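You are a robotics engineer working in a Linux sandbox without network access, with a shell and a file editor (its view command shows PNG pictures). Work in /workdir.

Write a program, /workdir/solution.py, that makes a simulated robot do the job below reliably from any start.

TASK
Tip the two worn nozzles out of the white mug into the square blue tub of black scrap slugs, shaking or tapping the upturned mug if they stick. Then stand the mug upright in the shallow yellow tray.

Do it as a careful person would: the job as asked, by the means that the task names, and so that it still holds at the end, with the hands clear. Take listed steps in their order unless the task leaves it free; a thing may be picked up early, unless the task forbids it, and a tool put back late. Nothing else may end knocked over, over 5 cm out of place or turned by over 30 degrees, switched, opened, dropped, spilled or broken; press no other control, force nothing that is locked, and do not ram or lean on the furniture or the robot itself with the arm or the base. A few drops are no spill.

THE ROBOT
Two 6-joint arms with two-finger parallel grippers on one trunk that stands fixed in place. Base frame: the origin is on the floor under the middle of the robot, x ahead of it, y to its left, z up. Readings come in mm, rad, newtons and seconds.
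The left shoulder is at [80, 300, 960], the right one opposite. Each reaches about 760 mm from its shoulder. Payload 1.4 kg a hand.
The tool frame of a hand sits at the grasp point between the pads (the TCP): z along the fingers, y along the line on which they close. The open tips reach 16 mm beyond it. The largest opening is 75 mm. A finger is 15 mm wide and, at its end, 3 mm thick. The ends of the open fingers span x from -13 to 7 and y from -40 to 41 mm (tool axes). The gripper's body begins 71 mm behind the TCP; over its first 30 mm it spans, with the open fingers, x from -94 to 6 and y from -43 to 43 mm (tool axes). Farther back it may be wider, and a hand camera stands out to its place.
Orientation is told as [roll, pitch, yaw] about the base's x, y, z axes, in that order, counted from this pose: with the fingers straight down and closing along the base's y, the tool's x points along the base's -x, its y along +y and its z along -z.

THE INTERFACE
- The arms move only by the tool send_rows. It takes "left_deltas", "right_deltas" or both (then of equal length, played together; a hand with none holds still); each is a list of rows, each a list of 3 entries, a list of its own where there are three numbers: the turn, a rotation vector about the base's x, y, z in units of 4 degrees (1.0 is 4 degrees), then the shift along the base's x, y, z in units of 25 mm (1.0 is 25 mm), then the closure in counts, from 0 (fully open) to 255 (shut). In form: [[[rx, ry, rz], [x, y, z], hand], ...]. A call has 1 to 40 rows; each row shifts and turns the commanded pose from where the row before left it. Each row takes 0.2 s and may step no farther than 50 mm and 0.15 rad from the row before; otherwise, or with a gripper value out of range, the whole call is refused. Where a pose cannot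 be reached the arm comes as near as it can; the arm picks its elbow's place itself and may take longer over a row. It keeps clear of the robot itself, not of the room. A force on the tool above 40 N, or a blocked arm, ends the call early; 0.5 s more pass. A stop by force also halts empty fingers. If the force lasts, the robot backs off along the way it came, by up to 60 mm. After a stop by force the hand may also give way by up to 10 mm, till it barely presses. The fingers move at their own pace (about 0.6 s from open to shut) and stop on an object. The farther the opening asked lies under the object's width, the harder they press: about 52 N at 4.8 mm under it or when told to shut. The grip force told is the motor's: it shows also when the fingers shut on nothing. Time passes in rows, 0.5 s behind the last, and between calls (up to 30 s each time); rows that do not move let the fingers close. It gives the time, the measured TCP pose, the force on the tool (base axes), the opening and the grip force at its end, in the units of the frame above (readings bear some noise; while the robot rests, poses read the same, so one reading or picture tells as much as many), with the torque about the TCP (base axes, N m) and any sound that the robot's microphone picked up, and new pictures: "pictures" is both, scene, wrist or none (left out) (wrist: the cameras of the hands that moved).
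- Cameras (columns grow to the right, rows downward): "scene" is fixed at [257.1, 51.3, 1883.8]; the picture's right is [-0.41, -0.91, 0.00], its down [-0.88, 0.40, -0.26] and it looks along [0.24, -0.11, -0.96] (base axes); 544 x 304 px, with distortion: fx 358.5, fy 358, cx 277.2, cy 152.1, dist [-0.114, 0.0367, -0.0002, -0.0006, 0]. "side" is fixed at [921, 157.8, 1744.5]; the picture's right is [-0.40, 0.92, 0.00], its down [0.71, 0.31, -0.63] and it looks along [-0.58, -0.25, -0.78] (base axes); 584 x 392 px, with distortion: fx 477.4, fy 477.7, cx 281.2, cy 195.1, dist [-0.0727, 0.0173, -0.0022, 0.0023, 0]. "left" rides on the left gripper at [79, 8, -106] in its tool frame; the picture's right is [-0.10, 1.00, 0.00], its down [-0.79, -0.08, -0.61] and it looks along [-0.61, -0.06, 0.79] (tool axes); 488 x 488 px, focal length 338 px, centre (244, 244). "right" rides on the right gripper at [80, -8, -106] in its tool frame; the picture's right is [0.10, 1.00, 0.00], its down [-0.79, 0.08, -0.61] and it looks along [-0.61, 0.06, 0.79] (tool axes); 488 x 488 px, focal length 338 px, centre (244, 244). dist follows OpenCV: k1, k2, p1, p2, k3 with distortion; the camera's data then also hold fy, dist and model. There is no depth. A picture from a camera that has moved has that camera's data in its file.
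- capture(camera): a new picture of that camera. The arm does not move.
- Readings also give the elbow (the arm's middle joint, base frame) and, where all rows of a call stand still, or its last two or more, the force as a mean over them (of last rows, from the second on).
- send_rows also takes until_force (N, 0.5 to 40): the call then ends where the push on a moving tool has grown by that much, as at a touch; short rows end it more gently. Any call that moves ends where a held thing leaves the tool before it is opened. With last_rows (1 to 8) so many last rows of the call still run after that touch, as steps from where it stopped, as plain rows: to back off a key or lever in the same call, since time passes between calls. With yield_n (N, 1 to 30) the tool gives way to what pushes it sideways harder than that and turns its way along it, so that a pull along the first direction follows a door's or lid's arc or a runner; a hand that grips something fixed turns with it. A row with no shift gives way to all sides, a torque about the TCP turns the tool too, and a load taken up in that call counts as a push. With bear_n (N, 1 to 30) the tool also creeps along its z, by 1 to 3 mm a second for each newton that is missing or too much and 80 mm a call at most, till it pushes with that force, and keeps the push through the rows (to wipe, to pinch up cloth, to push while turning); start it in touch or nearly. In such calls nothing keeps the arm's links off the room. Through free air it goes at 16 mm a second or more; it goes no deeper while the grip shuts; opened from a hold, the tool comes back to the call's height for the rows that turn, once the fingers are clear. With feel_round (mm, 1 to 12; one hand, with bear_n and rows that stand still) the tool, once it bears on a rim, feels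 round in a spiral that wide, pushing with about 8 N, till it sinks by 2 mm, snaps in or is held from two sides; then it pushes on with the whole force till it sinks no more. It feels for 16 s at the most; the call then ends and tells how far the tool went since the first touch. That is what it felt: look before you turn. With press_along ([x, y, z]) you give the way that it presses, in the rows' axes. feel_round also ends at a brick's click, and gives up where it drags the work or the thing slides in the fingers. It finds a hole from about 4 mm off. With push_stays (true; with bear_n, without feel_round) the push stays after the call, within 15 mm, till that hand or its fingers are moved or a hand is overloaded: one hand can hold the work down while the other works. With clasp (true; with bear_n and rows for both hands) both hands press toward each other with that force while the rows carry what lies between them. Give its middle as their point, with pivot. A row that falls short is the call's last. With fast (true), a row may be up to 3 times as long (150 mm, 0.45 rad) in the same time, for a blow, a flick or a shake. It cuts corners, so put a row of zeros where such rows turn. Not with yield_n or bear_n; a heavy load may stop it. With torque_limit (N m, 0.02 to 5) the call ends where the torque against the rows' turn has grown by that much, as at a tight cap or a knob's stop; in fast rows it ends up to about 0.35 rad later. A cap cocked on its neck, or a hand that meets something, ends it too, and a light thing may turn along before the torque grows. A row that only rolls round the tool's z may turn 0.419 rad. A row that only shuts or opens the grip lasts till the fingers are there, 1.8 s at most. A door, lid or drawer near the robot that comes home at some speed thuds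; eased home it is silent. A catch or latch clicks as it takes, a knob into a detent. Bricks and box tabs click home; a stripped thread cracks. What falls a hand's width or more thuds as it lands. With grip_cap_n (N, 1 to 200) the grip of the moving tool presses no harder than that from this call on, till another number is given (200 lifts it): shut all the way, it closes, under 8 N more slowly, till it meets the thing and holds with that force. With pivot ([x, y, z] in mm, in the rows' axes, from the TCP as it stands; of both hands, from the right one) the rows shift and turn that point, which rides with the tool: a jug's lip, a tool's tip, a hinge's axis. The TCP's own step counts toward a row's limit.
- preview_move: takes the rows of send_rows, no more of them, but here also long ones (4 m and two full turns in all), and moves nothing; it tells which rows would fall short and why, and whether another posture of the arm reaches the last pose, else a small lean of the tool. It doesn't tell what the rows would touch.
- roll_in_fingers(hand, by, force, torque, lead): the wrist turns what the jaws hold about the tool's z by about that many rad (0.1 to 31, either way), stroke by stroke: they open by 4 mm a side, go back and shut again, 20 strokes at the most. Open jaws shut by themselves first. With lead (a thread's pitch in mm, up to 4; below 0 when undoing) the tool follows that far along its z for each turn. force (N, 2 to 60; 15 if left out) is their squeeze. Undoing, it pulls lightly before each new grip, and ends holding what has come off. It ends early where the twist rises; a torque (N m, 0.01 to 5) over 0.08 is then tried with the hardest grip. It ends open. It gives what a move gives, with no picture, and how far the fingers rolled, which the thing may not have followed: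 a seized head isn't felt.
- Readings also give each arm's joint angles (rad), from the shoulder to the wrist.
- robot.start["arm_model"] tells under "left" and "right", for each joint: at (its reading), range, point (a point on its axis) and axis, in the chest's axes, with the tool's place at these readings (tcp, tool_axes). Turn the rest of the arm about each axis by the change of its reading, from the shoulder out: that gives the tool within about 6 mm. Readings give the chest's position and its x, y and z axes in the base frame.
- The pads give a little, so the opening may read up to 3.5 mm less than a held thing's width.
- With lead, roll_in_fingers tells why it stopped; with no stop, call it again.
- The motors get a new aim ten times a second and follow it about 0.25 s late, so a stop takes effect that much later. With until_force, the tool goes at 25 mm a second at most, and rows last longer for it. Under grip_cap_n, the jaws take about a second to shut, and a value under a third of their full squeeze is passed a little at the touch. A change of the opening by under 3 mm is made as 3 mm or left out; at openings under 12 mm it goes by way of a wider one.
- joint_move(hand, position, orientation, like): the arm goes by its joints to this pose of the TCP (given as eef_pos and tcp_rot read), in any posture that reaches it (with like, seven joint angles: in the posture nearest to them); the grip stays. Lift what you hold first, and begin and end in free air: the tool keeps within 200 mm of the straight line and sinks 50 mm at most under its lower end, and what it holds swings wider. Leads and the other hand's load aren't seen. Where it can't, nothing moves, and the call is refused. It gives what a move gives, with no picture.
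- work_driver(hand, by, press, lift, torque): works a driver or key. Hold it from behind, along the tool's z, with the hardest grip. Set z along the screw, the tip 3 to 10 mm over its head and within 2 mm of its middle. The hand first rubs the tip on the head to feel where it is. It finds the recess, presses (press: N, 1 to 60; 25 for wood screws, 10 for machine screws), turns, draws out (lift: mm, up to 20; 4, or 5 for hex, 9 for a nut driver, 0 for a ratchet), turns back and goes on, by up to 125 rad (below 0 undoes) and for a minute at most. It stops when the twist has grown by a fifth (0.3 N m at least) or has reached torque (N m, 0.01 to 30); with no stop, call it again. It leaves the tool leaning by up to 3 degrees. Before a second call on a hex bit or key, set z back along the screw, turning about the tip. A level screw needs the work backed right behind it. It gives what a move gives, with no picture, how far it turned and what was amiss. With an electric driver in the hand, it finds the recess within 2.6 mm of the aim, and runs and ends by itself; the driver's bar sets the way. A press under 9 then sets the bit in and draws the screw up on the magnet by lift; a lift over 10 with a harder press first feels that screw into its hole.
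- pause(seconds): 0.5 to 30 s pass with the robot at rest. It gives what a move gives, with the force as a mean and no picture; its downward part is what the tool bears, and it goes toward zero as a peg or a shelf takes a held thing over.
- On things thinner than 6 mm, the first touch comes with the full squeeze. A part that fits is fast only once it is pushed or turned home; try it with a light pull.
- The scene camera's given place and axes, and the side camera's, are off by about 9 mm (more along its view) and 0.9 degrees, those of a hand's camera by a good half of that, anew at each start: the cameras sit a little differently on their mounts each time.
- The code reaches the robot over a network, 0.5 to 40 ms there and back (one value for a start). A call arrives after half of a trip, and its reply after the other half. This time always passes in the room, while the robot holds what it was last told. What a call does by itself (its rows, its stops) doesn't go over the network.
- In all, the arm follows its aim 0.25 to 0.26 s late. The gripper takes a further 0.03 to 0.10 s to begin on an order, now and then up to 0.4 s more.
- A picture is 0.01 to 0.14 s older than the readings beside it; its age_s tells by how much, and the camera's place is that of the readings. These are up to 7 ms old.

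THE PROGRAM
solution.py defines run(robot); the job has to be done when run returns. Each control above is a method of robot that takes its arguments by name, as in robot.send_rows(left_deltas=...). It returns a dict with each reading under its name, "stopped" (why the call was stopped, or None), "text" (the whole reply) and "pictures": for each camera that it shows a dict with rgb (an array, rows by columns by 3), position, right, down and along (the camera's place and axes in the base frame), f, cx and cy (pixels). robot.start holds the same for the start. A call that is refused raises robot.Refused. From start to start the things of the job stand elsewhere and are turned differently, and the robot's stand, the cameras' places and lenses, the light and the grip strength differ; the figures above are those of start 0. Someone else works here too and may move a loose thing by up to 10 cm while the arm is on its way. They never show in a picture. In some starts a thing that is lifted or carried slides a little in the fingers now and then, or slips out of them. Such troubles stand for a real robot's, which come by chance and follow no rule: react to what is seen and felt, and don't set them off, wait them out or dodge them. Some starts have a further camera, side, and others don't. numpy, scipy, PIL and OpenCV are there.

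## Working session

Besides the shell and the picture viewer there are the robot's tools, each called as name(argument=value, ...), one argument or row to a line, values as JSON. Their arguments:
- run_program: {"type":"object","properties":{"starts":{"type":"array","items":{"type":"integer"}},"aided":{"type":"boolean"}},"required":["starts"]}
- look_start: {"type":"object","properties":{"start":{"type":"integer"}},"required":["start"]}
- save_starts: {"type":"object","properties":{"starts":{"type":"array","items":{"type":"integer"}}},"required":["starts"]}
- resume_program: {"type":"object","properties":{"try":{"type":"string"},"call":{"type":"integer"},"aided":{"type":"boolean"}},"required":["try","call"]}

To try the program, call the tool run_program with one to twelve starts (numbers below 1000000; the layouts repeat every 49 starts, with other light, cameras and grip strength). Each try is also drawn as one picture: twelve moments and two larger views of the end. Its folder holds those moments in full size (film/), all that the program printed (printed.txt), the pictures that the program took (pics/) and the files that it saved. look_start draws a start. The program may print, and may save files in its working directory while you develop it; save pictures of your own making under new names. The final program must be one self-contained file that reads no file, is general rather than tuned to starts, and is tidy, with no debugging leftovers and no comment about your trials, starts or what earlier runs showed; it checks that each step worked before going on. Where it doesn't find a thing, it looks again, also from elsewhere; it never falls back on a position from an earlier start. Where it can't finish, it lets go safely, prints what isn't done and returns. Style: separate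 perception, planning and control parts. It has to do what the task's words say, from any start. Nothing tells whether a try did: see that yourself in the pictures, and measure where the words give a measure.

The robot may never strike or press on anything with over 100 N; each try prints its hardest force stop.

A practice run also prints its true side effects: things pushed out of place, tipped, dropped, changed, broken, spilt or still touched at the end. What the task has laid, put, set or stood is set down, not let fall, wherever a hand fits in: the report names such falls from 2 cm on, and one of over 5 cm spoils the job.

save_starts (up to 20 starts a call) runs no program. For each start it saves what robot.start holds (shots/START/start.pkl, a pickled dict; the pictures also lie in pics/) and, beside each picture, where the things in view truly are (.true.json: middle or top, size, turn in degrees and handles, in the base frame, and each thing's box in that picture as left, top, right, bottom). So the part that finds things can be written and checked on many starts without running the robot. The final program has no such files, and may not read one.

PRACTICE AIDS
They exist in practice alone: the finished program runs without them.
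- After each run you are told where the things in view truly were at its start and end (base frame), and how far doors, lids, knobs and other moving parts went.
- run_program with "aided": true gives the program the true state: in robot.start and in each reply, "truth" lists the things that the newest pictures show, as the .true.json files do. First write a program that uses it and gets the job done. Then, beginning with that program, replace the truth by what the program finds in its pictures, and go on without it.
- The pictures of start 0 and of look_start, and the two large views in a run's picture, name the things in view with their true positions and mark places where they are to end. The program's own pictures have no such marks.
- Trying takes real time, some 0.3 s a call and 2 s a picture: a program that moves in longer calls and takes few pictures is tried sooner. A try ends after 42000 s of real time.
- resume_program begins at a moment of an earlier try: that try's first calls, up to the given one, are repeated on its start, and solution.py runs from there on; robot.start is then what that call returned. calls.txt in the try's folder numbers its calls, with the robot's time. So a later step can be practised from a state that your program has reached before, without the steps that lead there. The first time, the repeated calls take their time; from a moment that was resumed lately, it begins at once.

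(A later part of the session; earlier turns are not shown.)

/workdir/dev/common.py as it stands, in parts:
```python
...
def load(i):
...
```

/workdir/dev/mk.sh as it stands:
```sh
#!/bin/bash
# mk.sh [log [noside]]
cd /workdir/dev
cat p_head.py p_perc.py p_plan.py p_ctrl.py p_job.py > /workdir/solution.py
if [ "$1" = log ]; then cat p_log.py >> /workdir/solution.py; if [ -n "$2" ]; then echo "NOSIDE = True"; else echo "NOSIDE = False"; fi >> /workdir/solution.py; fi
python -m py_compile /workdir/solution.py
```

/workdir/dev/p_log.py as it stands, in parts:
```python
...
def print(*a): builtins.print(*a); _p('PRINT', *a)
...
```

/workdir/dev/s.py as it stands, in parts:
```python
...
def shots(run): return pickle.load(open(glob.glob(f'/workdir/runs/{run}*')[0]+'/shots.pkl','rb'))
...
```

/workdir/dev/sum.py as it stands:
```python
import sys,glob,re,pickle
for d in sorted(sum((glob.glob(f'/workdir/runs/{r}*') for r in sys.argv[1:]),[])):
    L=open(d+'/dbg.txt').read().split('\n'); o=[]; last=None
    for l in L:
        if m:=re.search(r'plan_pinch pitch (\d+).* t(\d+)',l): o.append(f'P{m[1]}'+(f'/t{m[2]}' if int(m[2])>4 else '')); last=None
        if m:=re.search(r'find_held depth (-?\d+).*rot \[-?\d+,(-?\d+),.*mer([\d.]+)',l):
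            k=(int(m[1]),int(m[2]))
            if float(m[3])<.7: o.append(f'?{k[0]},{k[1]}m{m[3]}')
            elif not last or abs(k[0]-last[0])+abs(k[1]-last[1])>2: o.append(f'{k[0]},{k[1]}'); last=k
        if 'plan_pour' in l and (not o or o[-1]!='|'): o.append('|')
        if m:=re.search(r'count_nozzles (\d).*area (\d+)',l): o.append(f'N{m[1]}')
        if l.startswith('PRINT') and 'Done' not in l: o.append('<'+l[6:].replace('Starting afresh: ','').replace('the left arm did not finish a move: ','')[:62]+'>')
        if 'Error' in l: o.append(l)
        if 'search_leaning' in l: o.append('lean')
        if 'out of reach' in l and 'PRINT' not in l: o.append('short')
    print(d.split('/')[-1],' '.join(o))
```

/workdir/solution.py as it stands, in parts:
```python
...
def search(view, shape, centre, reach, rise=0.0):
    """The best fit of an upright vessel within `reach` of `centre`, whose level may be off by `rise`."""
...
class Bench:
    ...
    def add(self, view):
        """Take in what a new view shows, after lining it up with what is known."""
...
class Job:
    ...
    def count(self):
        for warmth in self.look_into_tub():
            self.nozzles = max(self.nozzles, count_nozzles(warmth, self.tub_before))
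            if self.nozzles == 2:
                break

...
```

run_program(
  starts=[147,149,150,152,154,157,159,161,163,164,166,180],
  aided=true,
)

```text
start 147: the program ran to its end; ended at 160 s after 100 calls; force stops 0; side effects: none; picture: runs/033_start147/film.png
truly, at the start (base frame, mm): mug middle [502.0, 170.0, 907.0], turned 180.0 degrees; slug tub middle [558.0, -151.0, 895.0], turned 79.0 degrees; flush nozzle middle [535.0, 170.0, 877.0], turned -90.0 degrees; flush nozzle middle [505.0, 170.0, 877.0], turned -90.0 degrees; count tray top [531.0, 41.0, 864.0], turned -91.0 degrees; round slug middle [537.0, -173.0, 871.0], turned -176.0 degrees; hexagon slug middle [563.0, -196.0, 871.0], turned -106.0 degrees; star slug middle [518.0, -145.0, 871.0], turned -104.0 degrees; square slug middle [566.0, -151.0, 871.0], turned -117.0 degrees; spline slug middle [591.0, -178.0, 885.0], turned 140.0 degrees; oval slug middle [546.0, -120.0, 871.0], turned -14.0 degrees; wire cutter three length handwheel middle [327.0, 90.0, 787.0], turned to 0.0 degrees (shut 0.0, open 360.0); cross slug middle [602.0, -145.0, 871.0], turned -8.0 degrees; round slug middle [581.0, -114.0, 871.0], turned 14.0 degrees; counting tray middle [531.0, 41.0, 875.0], turned -91.0 degrees; shop rag middle [650.0, -360.0, 687.0], its own corners [[563.0, -281.0, 686.0], [562.0, -441.0, 686.0], [739.0, -449.0, 686.0], [738.0, -272.0, 686.0]], 99% lying open
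truly, at the end (base frame, mm): mug middle [515.0, 41.0, 911.0], turned -174.0 degrees; slug tub middle [558.0, -151.0, 895.0], turned 79.0 degrees; flush nozzle middle [597.0, -138.0, 886.0], turned -65.0 degrees; flush nozzle middle [543.0, -141.0, 875.0], turned -98.0 degrees; count tray top [531.0, 41.0, 864.0], turned -91.0 degrees; round slug middle [537.0, -173.0, 871.0], turned -176.0 degrees; hexagon slug middle [563.0, -196.0, 871.0], turned -106.0 degrees; star slug middle [518.0, -145.0, 871.0], turned -104.0 degrees; spline slug middle [591.0, -178.0, 885.0], turned 140.0 degrees; clover slug middle [593.0, -178.0, 871.0], turned 147.0 degrees; square slug middle [566.0, -151.0, 871.0], turned -117.0 degrees; oval slug middle [546.0, -119.0, 871.0], turned -14.0 degrees
truly, parts that move: wire cutter three length handwheel turns from 0 (shut) to 360 (open) degrees: 0 at the start, 0 to 0 on the way, 0 at the end; wire cutter three toggle clamp turns from 0 (shut) to 72 (open) degrees: -0 at the start, -0 to -0 on the way, -0 at the end; wire cutter three clamp arm turns from 0 (shut) to 72 (open) degrees: 1 at the start, 1 to 1 on the way, 1 at the end; wire cutter three clamp pad slides from 0 (shut) to 2 (open) mm: -0 at the start, -0 to -0 on the way, -0 at the end
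Starting afresh: the mug has slid in the fingers
Done: both nozzles are in the tub and the mug stands in the tray.

start 149: the program ran to its end; ended at 113 s after 66 calls; force stops 0; side effects: none; picture: runs/033_start149/film.png
truly, at the start (base frame, mm): mug middle [513.0, 160.0, 907.0], turned 180.0 degrees; slug tub middle [570.0, -185.0, 895.0], turned -134.0 degrees; flush nozzle middle [546.0, 160.0, 877.0], turned -90.0 degrees; flush nozzle middle [516.0, 160.0, 877.0], turned -90.0 degrees; count tray top [556.0, 18.0, 864.0], turned 96.0 degrees; round slug middle [530.0, -203.0, 871.0], turned 161.0 degrees; oval slug middle [563.0, -217.0, 871.0], turned 133.0 degrees; cross slug middle [530.0, -166.0, 871.0], turned 139.0 degrees; square slug middle [564.0, -181.0, 871.0], turned 29.0 degrees; star slug middle [600.0, -212.0, 871.0], turned 43.0 degrees; spline slug middle [557.0, -144.0, 885.0], turned -73.0 degrees; round slug middle [600.0, -178.0, 871.0], turned -29.0 degrees; hexagon slug middle [591.0, -145.0, 871.0], turned 41.0 degrees; wire cutter three length handwheel middle [377.0, 40.0, 787.0], turned to 0.0 degrees (shut 0.0, open 360.0); counting tray middle [556.0, 18.0, 875.0], turned 96.0 degrees; shop rag middle [700.0, -410.0, 687.0], its own corners [[613.0, -331.0, 686.0], [612.0, -491.0, 686.0], [789.0, -499.0, 686.0], [788.0, -322.0, 686.0]], 99% lying open
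truly, at the end (base frame, mm): mug middle [534.0, 30.0, 911.0], turned 161.0 degrees; slug tub middle [570.0, -185.0, 895.0], turned -134.0 degrees; flush nozzle middle [625.0, -194.0, 873.0], turned 139.0 degrees; flush nozzle middle [533.0, -139.0, 876.0], turned 46.0 degrees; count tray top [556.0, 18.0, 864.0], turned 96.0 degrees; round slug middle [530.0, -203.0, 871.0], turned 161.0 degrees; oval slug middle [563.0, -217.0, 871.0], turned 133.0 degrees; cross slug middle [530.0, -166.0, 871.0], turned 139.0 degrees; square slug middle [564.0, -181.0, 871.0], turned 29.0 degrees; star slug middle [600.0, -212.0, 871.0], turned 43.0 degrees; spline slug middle [557.0, -144.0, 885.0], turned -73.0 degrees; round slug middle [599.0, -178.0, 871.0], turned -29.0 degrees
truly, parts that move: wire cutter three length handwheel turns from 0 (shut) to 360 (open) degrees: 0 at the start, 0 to 0 on the way, 0 at the end; wire cutter three toggle clamp turns from 0 (shut) to 72 (open) degrees: -0 at the start, -0 to -0 on the way, -0 at the end; wire cutter three clamp arm turns from 0 (shut) to 72 (open) degrees: 1 at the start, 1 to 1 on the way, 1 at the end; wire cutter three clamp pad slides from 0 (shut) to 2 (open) mm: -0 at the start, -0 to -0 on the way, -0 at the end
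Done: both nozzles are in the tub and the mug stands in the tray.

start 150: the program ran to its end; ended at 113 s after 67 calls; force stops 0; side effects: none; picture: runs/033_start150/film.png
truly, at the start (base frame, mm): mug middle [502.0, 255.0, 907.0], turned 180.0 degrees; slug tub middle [490.0, -174.0, 895.0], turned 76.0 degrees; flush nozzle middle [535.0, 255.0, 877.0], turned -90.0 degrees; flush nozzle middle [505.0, 255.0, 877.0], turned -90.0 degrees; count tray top [520.0, 120.0, 864.0], turned -90.0 degrees; round slug middle [468.0, -194.0, 871.0], turned -179.0 degrees; star slug middle [451.0, -166.0, 871.0], turned -107.0 degrees; hexagon slug middle [492.0, -220.0, 871.0], turned -109.0 degrees; square slug middle [498.0, -174.0, 871.0], turned -121.0 degrees; oval slug middle [480.0, -142.0, 871.0], turned -17.0 degrees; spline slug middle [521.0, -203.0, 885.0], turned 137.0 degrees; cross slug middle [535.0, -170.0, 871.0], turned -11.0 degrees; round slug middle [515.0, -138.0, 871.0], turned 11.0 degrees; wire cutter three length handwheel middle [327.0, 40.0, 787.0], turned to 0.0 degrees (shut 0.0, open 360.0); counting tray middle [520.0, 120.0, 875.0], turned -90.0 degrees; shop rag middle [650.0, -410.0, 687.0], its own corners [[563.0, -331.0, 686.0], [562.0, -491.0, 686.0], [739.0, -499.0, 686.0], [738.0, -322.0, 686.0]], 99% lying open
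truly, at the end (base frame, mm): mug middle [507.0, 134.0, 911.0], turned 160.0 degrees; slug tub middle [490.0, -174.0, 895.0], turned 76.0 degrees; flush nozzle middle [442.0, -116.0, 873.0], turned -76.0 degrees; flush nozzle middle [433.0, -217.0, 873.0], turned -77.0 degrees; hexagon slug middle [492.0, -220.0, 871.0], turned -109.0 degrees; round slug middle [468.0, -194.0, 871.0], turned -179.0 degrees; star slug middle [451.0, -166.0, 871.0], turned -107.0 degrees; spline slug middle [521.0, -203.0, 885.0], turned 137.0 degrees; clover slug middle [523.0, -203.0, 871.0], turned 143.0 degrees; square slug middle [498.0, -174.0, 871.0], turned -121.0 degrees; oval slug middle [480.0, -142.0, 871.0], turned -17.0 degrees; cross slug middle [535.0, -170.0, 871.0], turned -11.0 degrees; round slug middle [515.0, -138.0, 871.0], turned 11.0 degrees; counting tray middle [520.0, 120.0, 875.0], turned -90.0 degrees
truly, parts that move: wire cutter three length handwheel turns from 0 (shut) to 360 (open) degrees: 0 at the start, 0 to 0 on the way, 0 at the end; wire cutter three toggle clamp turns from 0 (shut) to 72 (open) degrees: -0 at the start, -0 to -0 on the way, -0 at the end; wire cutter three clamp arm turns from 0 (shut) to 72 (open) degrees: 1 at the start, 1 to 1 on the way, 1 at the end; wire cutter three clamp pad slides from 0 (shut) to 2 (open) mm: -0 at the start, -0 to -0 on the way, -0 at the end
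Done: both nozzles are in the tub and the mug stands in the tray.

start 152: the program ran to its end; ended at 111 s after 65 calls; force stops 0; side effects: none; picture: runs/033_start152/film.png
truly, at the start (base frame, mm): mug middle [552.0, 220.0, 907.0], turned 180.0 degrees; slug tub middle [528.0, -109.0, 895.0], turned 86.0 degrees; flush nozzle middle [585.0, 220.0, 877.0], turned -90.0 degrees; count tray top [570.0, 85.0, 864.0], turned -90.0 degrees; round slug middle [510.0, -133.0, 871.0], turned -169.0 degrees; hexagon slug middle [538.0, -154.0, 871.0], turned -100.0 degrees; star slug middle [488.0, -108.0, 871.0], turned -97.0 degrees; spline slug middle [564.0, -132.0, 885.0], turned 147.0 degrees; square slug middle [535.0, -108.0, 871.0], turned -111.0 degrees; oval slug middle [513.0, -79.0, 871.0], turned -7.0 degrees; cross slug middle [571.0, -98.0, 871.0], turned -1.0 degrees; round slug middle [547.0, -70.0, 871.0], turned 21.0 degrees; counting tray middle [570.0, 85.0, 875.0], turned -90.0 degrees; wire cutter three length handwheel middle [377.0, 40.0, 787.0], turned to 0.0 degrees (shut 0.0, open 360.0); shop rag middle [700.0, -410.0, 687.0], its own corners [[613.0, -331.0, 686.0], [612.0, -491.0, 686.0], [789.0, -499.0, 686.0], [788.0, -322.0, 686.0]], 99% lying open
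truly, at the end (base frame, mm): mug middle [553.0, 95.0, 911.0], turned 164.0 degrees; slug tub middle [528.0, -109.0, 895.0], turned 86.0 degrees; flush nozzle middle [468.0, -145.0, 874.0], turned 151.0 degrees; flush nozzle middle [535.0, -130.0, 879.0], turned -100.0 degrees; round slug middle [509.0, -133.0, 871.0], turned -169.0 degrees; hexagon slug middle [538.0, -154.0, 871.0], turned -100.0 degrees; star slug middle [488.0, -108.0, 871.0], turned -97.0 degrees; spline slug middle [564.0, -132.0, 885.0], turned 147.0 degrees; clover slug middle [565.0, -132.0, 871.0], turned 153.0 degrees; square slug middle [536.0, -108.0, 871.0], turned -111.0 degrees
truly, parts that move: wire cutter three length handwheel turns from 0 (shut) to 360 (open) degrees: 0 at the start, 0 to 0 on the way, 0 at the end; wire cutter three toggle clamp turns from 0 (shut) to 72 (open) degrees: -0 at the start, -0 to -0 on the way, -0 at the end; wire cutter three clamp arm turns from 0 (shut) to 72 (open) degrees: 1 at the start, 1 to 1 on the way, 1 at the end; wire cutter three clamp pad slides from 0 (shut) to 2 (open) mm: -0 at the start, -0 to -0 on the way, -0 at the end
Done: both nozzles are in the tub and the mug stands in the tray.

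start 154: the program ran to its end; ended at 113 s after 66 calls; force stops 0; side effects: none; picture: runs/033_start154/film.png
truly, at the start (base frame, mm): mug middle [499.0, 160.0, 907.0], turned 180.0 degrees; slug tub middle [492.0, -135.0, 895.0], turned 175.0 degrees; flush nozzle middle [532.0, 160.0, 877.0], turned -90.0 degrees; flush nozzle middle [502.0, 160.0, 877.0], turned -90.0 degrees; count tray top [517.0, 25.0, 864.0], turned -90.0 degrees; star slug middle [490.0, -175.0, 871.0], turned -8.0 degrees; oval slug middle [462.0, -150.0, 871.0], turned 82.0 degrees; round slug middle [516.0, -154.0, 871.0], turned -80.0 degrees; round slug middle [453.0, -116.0, 871.0], turned 110.0 degrees; square slug middle [491.0, -128.0, 871.0], turned -22.0 degrees; hexagon slug middle [537.0, -126.0, 871.0], turned -10.0 degrees; cross slug middle [481.0, -92.0, 871.0], turned 88.0 degrees; spline slug middle [515.0, -100.0, 885.0], turned -124.0 degrees; wire cutter three length handwheel middle [377.0, 40.0, 787.0], turned to 0.0 degrees (shut 0.0, open 360.0); counting tray middle [517.0, 25.0, 875.0], turned -90.0 degrees; shop rag middle [700.0, -410.0, 687.0], its own corners [[613.0, -331.0, 686.0], [612.0, -491.0, 686.0], [789.0, -499.0, 686.0], [788.0, -322.0, 686.0]], 99% lying open
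truly, at the end (base frame, mm): mug middle [493.0, 38.0, 911.0], turned 158.0 degrees; slug tub middle [492.0, -135.0, 895.0], turned 175.0 degrees; flush nozzle middle [491.0, -122.0, 888.0], turned -81.0 degrees; flush nozzle middle [503.0, -73.0, 877.0], turned 63.0 degrees; count tray top [517.0, 25.0, 864.0], turned -90.0 degrees; star slug middle [490.0, -175.0, 871.0], turned -8.0 degrees; oval slug middle [462.0, -150.0, 871.0], turned 82.0 degrees; round slug middle [516.0, -154.0, 871.0], turned -80.0 degrees; round slug middle [453.0, -116.0, 871.0], turned 110.0 degrees; square slug middle [491.0, -127.0, 871.0], turned -21.0 degrees; hexagon slug middle [537.0, -126.0, 871.0], turned -10.0 degrees; cross slug middle [481.0, -92.0, 871.0], turned 88.0 degrees; spline slug middle [515.0, -100.0, 885.0], turned -124.0 degrees
truly, parts that move: wire cutter three length handwheel turns from 0 (shut) to 360 (open) degrees: 0 at the start, 0 to 0 on the way, 0 at the end; wire cutter three toggle clamp turns from 0 (shut) to 72 (open) degrees: -0 at the start, -0 to -0 on the way, -0 at the end
Done: both nozzles are in the tub and the mug stands in the tray.

start 157: the program ran to its end; ended at 108 s after 64 calls; force stops 0; side effects: none; picture: runs/033_start157/film.png
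truly, at the start (base frame, mm): mug middle [452.0, 340.0, 907.0], turned 180.0 degrees; slug tub middle [486.0, 24.0, 895.0], turned -36.0 degrees; flush nozzle middle [485.0, 340.0, 877.0], turned -90.0 degrees; flush nozzle middle [455.0, 340.0, 877.0], turned -90.0 degrees; count tray top [470.0, 205.0, 864.0], turned -90.0 degrees; shop rag middle [600.0, -360.0, 687.0], its own corners [[513.0, -281.0, 686.0], [512.0, -441.0, 686.0], [689.0, -449.0, 686.0], [688.0, -272.0, 686.0]], 99% lying open; cross slug middle [472.0, -19.0, 871.0], turned -123.0 degrees; round slug middle [509.0, -13.0, 871.0], turned -101.0 degrees; spline slug middle [448.0, 6.0, 885.0], turned 24.0 degrees; square slug middle [483.0, 17.0, 871.0], turned 127.0 degrees; hexagon slug middle [443.0, 39.0, 871.0], turned 138.0 degrees; oval slug middle [519.0, 21.0, 871.0], turned -130.0 degrees; round slug middle [476.0, 52.0, 871.0], turned 69.0 degrees; star slug middle [509.0, 57.0, 871.0], turned 141.0 degrees; wire cutter three length handwheel middle [277.0, 90.0, 787.0], turned to 0.0 degrees (shut 0.0, open 360.0)
truly, at the end (base frame, mm): mug middle [449.0, 213.0, 911.0], turned 166.0 degrees; slug tub middle [486.0, 24.0, 895.0], turned -36.0 degrees; flush nozzle middle [514.0, -16.0, 888.0], turned 32.0 degrees; flush nozzle middle [512.0, 79.0, 878.0], turned 65.0 degrees; count tray top [470.0, 205.0, 864.0], turned -90.0 degrees; counting tray middle [470.0, 205.0, 875.0], turned -90.0 degrees; wire cutter three length handwheel middle [277.0, 90.0, 787.0], turned to 0.0 degrees (shut 0.0, open 360.0)
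truly, parts that move: wire cutter three length handwheel turns from 0 (shut) to 360 (open) degrees: 0 at the start, 0 to 0 on the way, 0 at the end; wire cutter three toggle clamp turns from 0 (shut) to 72 (open) degrees: -0 at the start, -0 to -0 on the way, -0 at the end; wire cutter three clamp arm turns from 0 (shut) to 72 (open) degrees: 1 at the start, 1 to 1 on the way, 1 at the end; wire cutter three clamp pad slides from 0 (shut) to 2 (open) mm: -0 at the start, -0 to -0 on the way, -0 at the end
Done: both nozzles are in the tub and the mug stands in the tray.

start 159: the program ran to its end; ended at 111 s after 65 calls; force stops 0; side effects: none; picture: runs/033_start159/film.png
truly, at the start (base frame, mm): mug middle [502.0, 269.0, 907.0], turned 180.0 degrees; slug tub middle [467.0, -128.0, 895.0], turned -118.0 degrees; flush nozzle middle [535.0, 269.0, 877.0], turned -90.0 degrees; flush nozzle middle [505.0, 269.0, 877.0], turned -90.0 degrees; count tray top [520.0, 134.0, 864.0], turned -90.0 degrees; round slug middle [434.0, -156.0, 871.0], turned 177.0 degrees; oval slug middle [469.0, -161.0, 871.0], turned 149.0 degrees; cross slug middle [423.0, -121.0, 871.0], turned 155.0 degrees; square slug middle [460.0, -126.0, 871.0], turned 45.0 degrees; star slug middle [503.0, -146.0, 871.0], turned 59.0 degrees; round slug middle [494.0, -114.0, 871.0], turned -13.0 degrees; spline slug middle [444.0, -92.0, 885.0], turned -57.0 degrees; hexagon slug middle [476.0, -83.0, 871.0], turned 56.0 degrees; counting tray middle [520.0, 134.0, 875.0], turned -90.0 degrees; wire cutter three length handwheel middle [327.0, 40.0, 787.0], turned to -0.0 degrees (shut 0.0, open 360.0); shop rag middle [650.0, -410.0, 687.0], its own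 corners [[563.0, -331.0, 686.0], [562.0, -491.0, 686.0], [739.0, -499.0, 686.0], [738.0, -322.0, 686.0]], 99% lying open
truly, at the end (base frame, mm): mug middle [507.0, 142.0, 911.0], turned 157.0 degrees; slug tub middle [467.0, -128.0, 895.0], turned -118.0 degrees; flush nozzle middle [384.0, -152.0, 873.0], turned -120.0 degrees; count tray top [520.0, 134.0, 864.0], turned -90.0 degrees; round slug middle [434.0, -156.0, 871.0], turned 177.0 degrees; oval slug middle [469.0, -161.0, 871.0], turned 149.0 degrees; cross slug middle [423.0, -121.0, 871.0], turned 155.0 degrees; square slug middle [460.0, -126.0, 871.0], turned 45.0 degrees; star slug middle [503.0, -146.0, 871.0], turned 59.0 degrees; spline slug middle [444.0, -92.0, 885.0], turned -57.0 degrees; round slug middle [494.0, -114.0, 871.0], turned -13.0 degrees; counting tray middle [520.0, 134.0, 875.0], turned -90.0 degrees
truly, parts that move: wire cutter three length handwheel turns from 0 (shut) to 360 (open) degrees: -0 at the start, -0 to -0 on the way, 0 at the end; wire cutter three toggle clamp turns from 0 (shut) to 72 (open) degrees: -0 at the start, -0 to -0 on the way, -0 at the end; wire cutter three clamp arm turns from 0 (shut) to 72 (open) degrees: 1 at the start, 1 to 1 on the way, 1 at the end; wire cutter three clamp pad slides from 0 (shut) to 2 (open) mm: -0 at the start, -0 to -0 on the way, -0 at the end
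Done: both nozzles are in the tub and the mug stands in the tray.

start 161: the program ran to its end; ended at 114 s after 64 calls; force stops 0; side effects: none; picture: runs/033_start161/film.png
truly, at the start (base frame, mm): mug middle [552.0, 250.0, 907.0], turned 180.0 degrees; slug tub middle [507.0, -114.0, 895.0], turned -48.0 degrees; flush nozzle middle [585.0, 250.0, 877.0], turned -90.0 degrees; flush nozzle middle [555.0, 250.0, 877.0], turned -90.0 degrees; count tray top [551.0, 94.0, 864.0], turned 110.0 degrees; cross slug middle [485.0, -153.0, 871.0], turned -135.0 degrees; spline slug middle [466.0, -124.0, 885.0], turned 12.0 degrees; round slug middle [522.0, -155.0, 871.0], turned -113.0 degrees; square slug middle [503.0, -120.0, 871.0], turned 115.0 degrees; hexagon slug middle [468.0, -90.0, 871.0], turned 126.0 degrees; oval slug middle [539.0, -124.0, 871.0], turned -142.0 degrees; round slug middle [503.0, -84.0, 871.0], turned 57.0 degrees; star slug middle [536.0, -86.0, 871.0], turned 129.0 degrees; counting tray middle [551.0, 94.0, 875.0], turned 110.0 degrees; wire cutter three length handwheel middle [377.0, 40.0, 787.0], turned to 0.0 degrees (shut 0.0, open 360.0); shop rag middle [700.0, -410.0, 687.0], its own corners [[613.0, -331.0, 686.0], [612.0, -491.0, 686.0], [789.0, -499.0, 686.0], [788.0, -322.0, 686.0]], 99% lying open
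truly, at the end (base frame, mm): mug middle [531.0, 103.0, 911.0], turned 163.0 degrees; slug tub middle [507.0, -114.0, 895.0], turned -48.0 degrees; flush nozzle middle [567.0, -135.0, 874.0], turned 154.0 degrees; flush nozzle middle [506.0, -42.0, 873.0], turned 146.0 degrees; count tray top [551.0, 94.0, 864.0], turned 110.0 degrees; cross slug middle [485.0, -153.0, 871.0], turned -135.0 degrees; spline slug middle [466.0, -124.0, 885.0], turned 12.0 degrees; round slug middle [522.0, -155.0, 871.0], turned -113.0 degrees; square slug middle [503.0, -120.0, 871.0], turned 115.0 degrees; hexagon slug middle [468.0, -90.0, 871.0], turned 126.0 degrees; oval slug middle [539.0, -124.0, 871.0], turned -141.0 degrees; round slug middle [503.0, -84.0, 871.0], turned 57.0 degrees
truly, parts that move: wire cutter three length handwheel turns from 0 (shut) to 360 (open) degrees: 0 at the start, 0 to 0 on the way, 0 at the end; wire cutter three toggle clamp turns from 0 (shut) to 72 (open) degrees: -0 at the start, -0 to -0 on the way, -0 at the end; wire cutter three clamp arm turns from 0 (shut) to 72 (open) degrees: 1 at the start, 1 to 1 on the way, 1 at the end; wire cutter three clamp pad slides from 0 (shut) to 2 (open) mm: -0 at the start, -0 to -0 on the way, -0 at the end
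Done: both nozzles are in the tub and the mug stands in the tray.

start 163: the program ran to its end; ended at 110 s after 65 calls; force stops 0; side effects: none; picture: runs/033_start163/film.png
truly, at the start (base frame, mm): mug middle [409.0, 160.0, 907.0], turned -180.0 degrees; slug tub middle [481.0, -171.0, 895.0], turned -28.0 degrees; flush nozzle middle [442.0, 160.0, 877.0], turned -90.0 degrees; flush nozzle middle [412.0, 160.0, 877.0], turned -90.0 degrees; count tray top [427.0, 25.0, 864.0], turned -90.0 degrees; clover slug middle [445.0, -196.0, 871.0], turned 39.0 degrees; spline slug middle [445.0, -194.0, 885.0], turned 32.0 degrees; cross slug middle [474.0, -215.0, 871.0], turned -115.0 degrees; hexagon slug middle [436.0, -162.0, 871.0], turned 146.0 degrees; square slug middle [479.0, -178.0, 871.0], turned 135.0 degrees; round slug middle [467.0, -144.0, 871.0], turned 77.0 degrees; round slug middle [509.0, -204.0, 871.0], turned -93.0 degrees; oval slug middle [514.0, -169.0, 871.0], turned -122.0 degrees; star slug middle [499.0, -135.0, 871.0], turned 149.0 degrees; counting tray middle [427.0, 25.0, 875.0], turned -90.0 degrees; wire cutter three length handwheel middle [327.0, 40.0, 787.0], turned to 0.0 degrees (shut 0.0, open 360.0)
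truly, at the end (base frame, mm): mug middle [404.0, 35.0, 911.0], turned 159.0 degrees; slug tub middle [481.0, -171.0, 895.0], turned -28.0 degrees; flush nozzle middle [476.0, -103.0, 874.0], turned -83.0 degrees; flush nozzle middle [532.0, -144.0, 873.0], turned -102.0 degrees; count tray top [427.0, 25.0, 864.0], turned -90.0 degrees; spline slug middle [445.0, -194.0, 885.0], turned 32.0 degrees; cross slug middle [474.0, -215.0, 871.0], turned -115.0 degrees; clover slug middle [445.0, -196.0, 871.0], turned 39.0 degrees; hexagon slug middle [436.0, -162.0, 871.0], turned 146.0 degrees; round slug middle [509.0, -204.0, 871.0], turned -93.0 degrees; square slug middle [479.0, -178.0, 871.0], turned 135.0 degrees; round slug middle [467.0, -144.0, 871.0], turned 77.0 degrees; oval slug middle [514.0, -169.0, 871.0], turned -122.0 degrees; star slug middle [499.0, -135.0, 871.0], turned 149.0 degrees
truly, parts that move: wire cutter three length handwheel turns from 0 (shut) to 360 (open) degrees: 0 at the start, 0 to 0 on the way, 0 at the end; wire cutter three toggle clamp turns from 0 (shut) to 72 (open) degrees: -0 at the start, -0 to -0 on the way, -0 at the end; wire cutter three clamp arm turns from 0 (shut) to 72 (open) degrees: 1 at the start, 1 to 1 on the way, 1 at the end
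Done: both nozzles are in the tub and the mug stands in the tray.

start 164: the program ran to its end; ended at 112 s after 66 calls; force stops 0; side effects: none; picture: runs/033_start164/film.png
truly, at the start (base frame, mm): mug middle [502.0, 137.0, 907.0], turned 180.0 degrees; slug tub middle [553.0, -160.0, 895.0], turned -180.0 degrees; flush nozzle middle [535.0, 137.0, 877.0], turned -90.0 degrees; count tray top [520.0, 2.0, 864.0], turned -90.0 degrees; oval slug middle [525.0, -178.0, 871.0], turned 87.0 degrees; star slug middle [555.0, -200.0, 871.0], turned -3.0 degrees; round slug middle [512.0, -144.0, 871.0], turned 115.0 degrees; square slug middle [551.0, -153.0, 871.0], turned -16.0 degrees; round slug middle [578.0, -177.0, 871.0], turned -75.0 degrees; cross slug middle [538.0, -118.0, 871.0], turned 94.0 degrees; wire cutter three length handwheel middle [327.0, 90.0, 787.0], turned to 0.0 degrees (shut 0.0, open 360.0); spline slug middle [573.0, -122.0, 885.0], turned -119.0 degrees; hexagon slug middle [597.0, -147.0, 871.0], turned -5.0 degrees; counting tray middle [520.0, 2.0, 875.0], turned -90.0 degrees; shop rag middle [650.0, -360.0, 687.0], its own corners [[563.0, -281.0, 686.0], [562.0, -441.0, 686.0], [739.0, -449.0, 686.0], [738.0, -272.0, 686.0]], 99% lying open
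truly, at the end (base frame, mm): mug middle [500.0, 7.0, 911.0], turned 163.0 degrees; slug tub middle [553.0, -160.0, 895.0], turned -180.0 degrees; flush nozzle middle [592.0, -109.0, 873.0], turned 63.0 degrees; flush nozzle middle [496.0, -104.0, 881.0], turned 172.0 degrees; count tray top [520.0, 2.0, 864.0], turned -90.0 degrees; oval slug middle [525.0, -178.0, 871.0], turned 87.0 degrees; star slug middle [555.0, -200.0, 871.0], turned -3.0 degrees; round slug middle [512.0, -144.0, 871.0], turned 115.0 degrees; square slug middle [551.0, -153.0, 871.0], turned -16.0 degrees; round slug middle [578.0, -177.0, 871.0], turned -75.0 degrees
truly, parts that move: wire cutter three length handwheel turns from 0 (shut) to 360 (open) degrees: 0 at the start, 0 to 0 on the way, 0 at the end; wire cutter three toggle clamp turns from 0 (shut) to 72 (open) degrees: -0 at the start, -0 to -0 on the way, -0 at the end; wire cutter three clamp arm turns from 0 (shut) to 72 (open) degrees: 1 at the start, 1 to 1 on the way, 1 at the end; wire cutter three clamp pad slides from 0 (shut) to 2 (open) mm: -0 at the start, -0 to -0 on the way, -0 at the end
Done: both nozzles are in the tub and the mug stands in the tray.

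start 166: the program ran to its end; ended at 112 s after 67 calls; force stops 0; side effects: none; picture: runs/033_start166/film.png
truly, at the start (base frame, mm): mug middle [502.0, 250.0, 907.0], turned 180.0 degrees; slug tub middle [494.0, -136.0, 895.0], turned -90.0 degrees; flush nozzle middle [535.0, 250.0, 877.0], turned -90.0 degrees; flush nozzle middle [505.0, 250.0, 877.0], turned -90.0 degrees; count tray top [537.0, 74.0, 864.0], turned 14.0 degrees; round slug middle [478.0, -177.0, 871.0], turned -155.0 degrees; cross slug middle [452.0, -150.0, 871.0], turned -177.0 degrees; oval slug middle [511.0, -164.0, 871.0], turned 176.0 degrees; square slug middle [487.0, -138.0, 871.0], turned 73.0 degrees; spline slug middle [457.0, -115.0, 885.0], turned -30.0 degrees; star slug middle [534.0, -135.0, 871.0], turned 87.0 degrees; round slug middle [511.0, -111.0, 871.0], turned 15.0 degrees; hexagon slug middle [481.0, -92.0, 871.0], turned 84.0 degrees; wire cutter three length handwheel middle [327.0, 90.0, 787.0], turned to 0.0 degrees (shut 0.0, open 360.0); counting tray middle [537.0, 74.0, 875.0], turned 14.0 degrees; shop rag middle [650.0, -360.0, 687.0], its own corners [[563.0, -281.0, 686.0], [562.0, -441.0, 686.0], [739.0, -449.0, 686.0], [738.0, -272.0, 686.0]], 99% lying open
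truly, at the end (base frame, mm): mug middle [520.0, 93.0, 911.0], turned 131.0 degrees; slug tub middle [494.0, -136.0, 895.0], turned -90.0 degrees; flush nozzle middle [510.0, -139.0, 875.0], turned 102.0 degrees; flush nozzle middle [541.0, -106.0, 873.0], turned 21.0 degrees; round slug middle [478.0, -177.0, 871.0], turned -155.0 degrees; cross slug middle [452.0, -150.0, 871.0], turned -177.0 degrees; oval slug middle [511.0, -165.0, 871.0], turned 176.0 degrees; spline slug middle [457.0, -115.0, 885.0], turned -30.0 degrees; square slug middle [487.0, -138.0, 871.0], turned 73.0 degrees; star slug middle [534.0, -135.0, 871.0], turned 87.0 degrees; wire cutter three length handwheel middle [327.0, 90.0, 787.0], turned to 0.0 degrees (shut 0.0, open 360.0); round slug middle [511.0, -111.0, 871.0], turned 15.0 degrees
truly, parts that move: wire cutter three length handwheel turns from 0 (shut) to 360 (open) degrees: 0 at the start, 0 to 0 on the way, 0 at the end; wire cutter three toggle clamp turns from 0 (shut) to 72 (open) degrees: -0 at the start, -0 to -0 on the way, -0 at the end; wire cutter three clamp arm turns from 0 (shut) to 72 (open) degrees: 1 at the start, 1 to 1 on the way, 1 at the end; wire cutter three clamp pad slides from 0 (shut) to 2 (open) mm: -0 at the start, -0 to -0 on the way, -0 at the end
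Done: both nozzles are in the tub and the mug stands in the tray.

start 180: the program ran to its end; ended at 115 s after 66 calls; force stops 0; side effects: none; picture: runs/033_start180/film.png
truly, at the start (base frame, mm): mug middle [502.0, 35.0, 907.0], turned 180.0 degrees; slug tub middle [530.0, -255.0, 895.0], turned -90.0 degrees; flush nozzle middle [535.0, 35.0, 877.0], turned -90.0 degrees; flush nozzle middle [505.0, 35.0, 877.0], turned -90.0 degrees; count tray top [520.0, -100.0, 864.0], turned -90.0 degrees; cross slug middle [488.0, -269.0, 871.0], turned -177.0 degrees; spline slug middle [493.0, -235.0, 885.0], turned -29.0 degrees; round slug middle [514.0, -296.0, 871.0], turned -155.0 degrees; square slug middle [523.0, -257.0, 871.0], turned 73.0 degrees; hexagon slug middle [517.0, -211.0, 871.0], turned 85.0 degrees; oval slug middle [547.0, -283.0, 871.0], turned 177.0 degrees; round slug middle [547.0, -230.0, 871.0], turned 15.0 degrees; star slug middle [570.0, -253.0, 871.0], turned 87.0 degrees; counting tray middle [520.0, -100.0, 875.0], turned -90.0 degrees; wire cutter three length handwheel middle [327.0, -10.0, 787.0], turned to 0.0 degrees (shut 0.0, open 360.0); shop rag middle [650.0, -460.0, 687.0], its own corners [[563.0, -381.0, 686.0], [562.0, -541.0, 686.0], [739.0, -549.0, 686.0], [738.0, -372.0, 686.0]], 99% lying open
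truly, at the end (base frame, mm): mug middle [517.0, -102.0, 911.0], turned 179.0 degrees; slug tub middle [530.0, -255.0, 895.0], turned -90.0 degrees; flush nozzle middle [538.0, -199.0, 873.0], turned 94.0 degrees; flush nozzle middle [559.0, -202.0, 874.0], turned -150.0 degrees; count tray top [520.0, -100.0, 864.0], turned -90.0 degrees; cross slug middle [488.0, -269.0, 871.0], turned -177.0 degrees; round slug middle [514.0, -296.0, 871.0], turned -155.0 degrees; spline slug middle [493.0, -235.0, 885.0], turned -29.0 degrees; square slug middle [523.0, -257.0, 871.0], turned 73.0 degrees; oval slug middle [547.0, -283.0, 871.0], turned 177.0 degrees; hexagon slug middle [517.0, -211.0, 871.0], turned 85.0 degrees; round slug middle [547.0, -230.0, 871.0], turned 15.0 degrees; star slug middle [570.0, -253.0, 871.0], turned 87.0 degrees; counting tray middle [520.0, -100.0, 875.0], turned -90.0 degrees
truly, parts that move: wire cutter three length handwheel turns from 0 (shut) to 360 (open) degrees: 0 at the start, 0 to 0 on the way, 0 at the end; wire cutter three toggle clamp turns from 0 (shut) to 72 (open) degrees: -0 at the start, -0 to -0 on the way, -0 at the end; wire cutter three clamp arm turns from 0 (shut) to 72 (open) degrees: 1 at the start, 1 to 1 on the way, 1 at the end; wire cutter three clamp pad slides from 0 (shut) to 2 (open) mm: -0 at the start, -0 to -0 on the way, -0 at the end
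Done: both nozzles are in the tub and the mug stands in the tray.
```

```bash
cd /workdir/dev; python sum.py 033; grep -h "cap#.*right count" ../runs/033_start159/dbg.txt | cut -c1-170
cat > t43.py <<'E'
# nozzles in the tub's own axes, from the truth in the last counting picture
import sys,glob,pickle,numpy as np
for d in sorted(sum((glob.glob(f'/workdir/runs/{r}*') for r in sys.argv[1:]),[])):
    S=[s for s in pickle.load(open(d+'/shots.pkl','rb')) if s['where'].startswith('count') and s['name']=='right']
    T=S[-1]['truth']; tb=[t for t in T if t['name']=='slug tub'][0]; a=np.radians(tb['yaw']); R=np.array([[np.cos(a),np.sin(a)],[-np.sin(a),np.cos(a)]])
    print(d.split('/')[-1],len(S),[int(np.abs(R@(np.array(t['centre'])-tb['centre'])[:2]).max()) for t in T if t['name']=='flush nozzle'],end='; ')
E
python t43.py 032 033
```

```text
033_start147 P60 28,0 -4,5 <the mug has slid in the fingers> P60 29,-1 | N2
033_start149 P55 28,0 | 27,-3 | 26,-7 N2
033_start150 P60 29,0 27,-1 | 25,-5 N2 23,-7
033_start152 P55 31,0 | ?31,0m0.69 | ?30,0m0.68 N2
033_start154 P60 33,0 | 31,-3 N2
033_start157 P60 29,-1 | N2
033_start159 P60 33,0 | N2
033_start161 P60 35,-2 | 29,-8 N2
033_start163 P60 30,0 | N2
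033_start164 P60 31,-1 | N2
033_start166 P60 33,0 | N2
033_start180 P45 17,2 13,6 10,9 ?11,8m0.69 12,7 | ?18,0m0.55 | ?17,0m0.65 14,4 N2 13,6
   cap#24 right count>look_into_tub mug [528,131,906] y159 t0 noz [515,-90,874] [384,-152,873] | think [522,133,905] t0
032_start119 1 [56, 58]; 032_start128 1 [21, 56]; 032_start129 1 [55, 56]; 032_start130 1 [14, 57]; 032_start131 1 [58, 62]; 032_start132 1 [56, 54]; 032_start133 1 [58, 61]; 032_start134 1 [61, 57]; 032_start135 1 [55, 56]; 032_start136 1 [58, 48]; 032_start137 1 [54, 57]; 033_start147 1 [35, 16]; 033_start149 1 [45, 58]; 033_start150 1 [60, 55]; 033_start152 1 [57, 20]; 033_start154 1 [12, 62]; 033_start157 1 [46, 59]; 033_start159 1 [56, 62]; 033_start161 1 [55, 54]; 033_start163 1 [57, 47]; 033_start164 1 [50, 56]; 033_start166 1 [17, 47]; 033_start180 1 [56, 53]; 
```

```bash
cd /workdir/dev; ./mk.sh; python - <<'E'
import ast,re,collections
src=open('/workdir/solution.py').read(); t=ast.parse(src)
print('lines',src.count('\n'),'long',[i+1 for i,l in enumerate(src.split('\n')) if len(l)>120])
words=collections.Counter(re.findall(r'[A-Za-z_]\w*',src))
names=set()
for n in ast.walk(t):
    if isinstance(n,(ast.FunctionDef,ast.ClassDef)): names.add(n.name)
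    elif isinstance(n,ast.Name) and isinstance(n.ctx,ast.Store): names.add(n.id)
    elif isinstance(n,ast.Attribute) and isinstance(n.ctx,ast.Store): names.add(n.attr)
    elif isinstance(n,ast.alias): names.add(n.asname or n.name)
print('used once',[n for n in names if words[n]<2])
print([l for l in src.split('\n') if re.search(r'truth|open\(|pickle|debug|trial|start \d|practice|TODO',l)])
E
md5sum ../solution.py
```

```text
lines 1362 long []
used once ['__matmul__']
[]
113dd547fe9b68a4a17bcb2e41d5cfdf  ../solution.py
```

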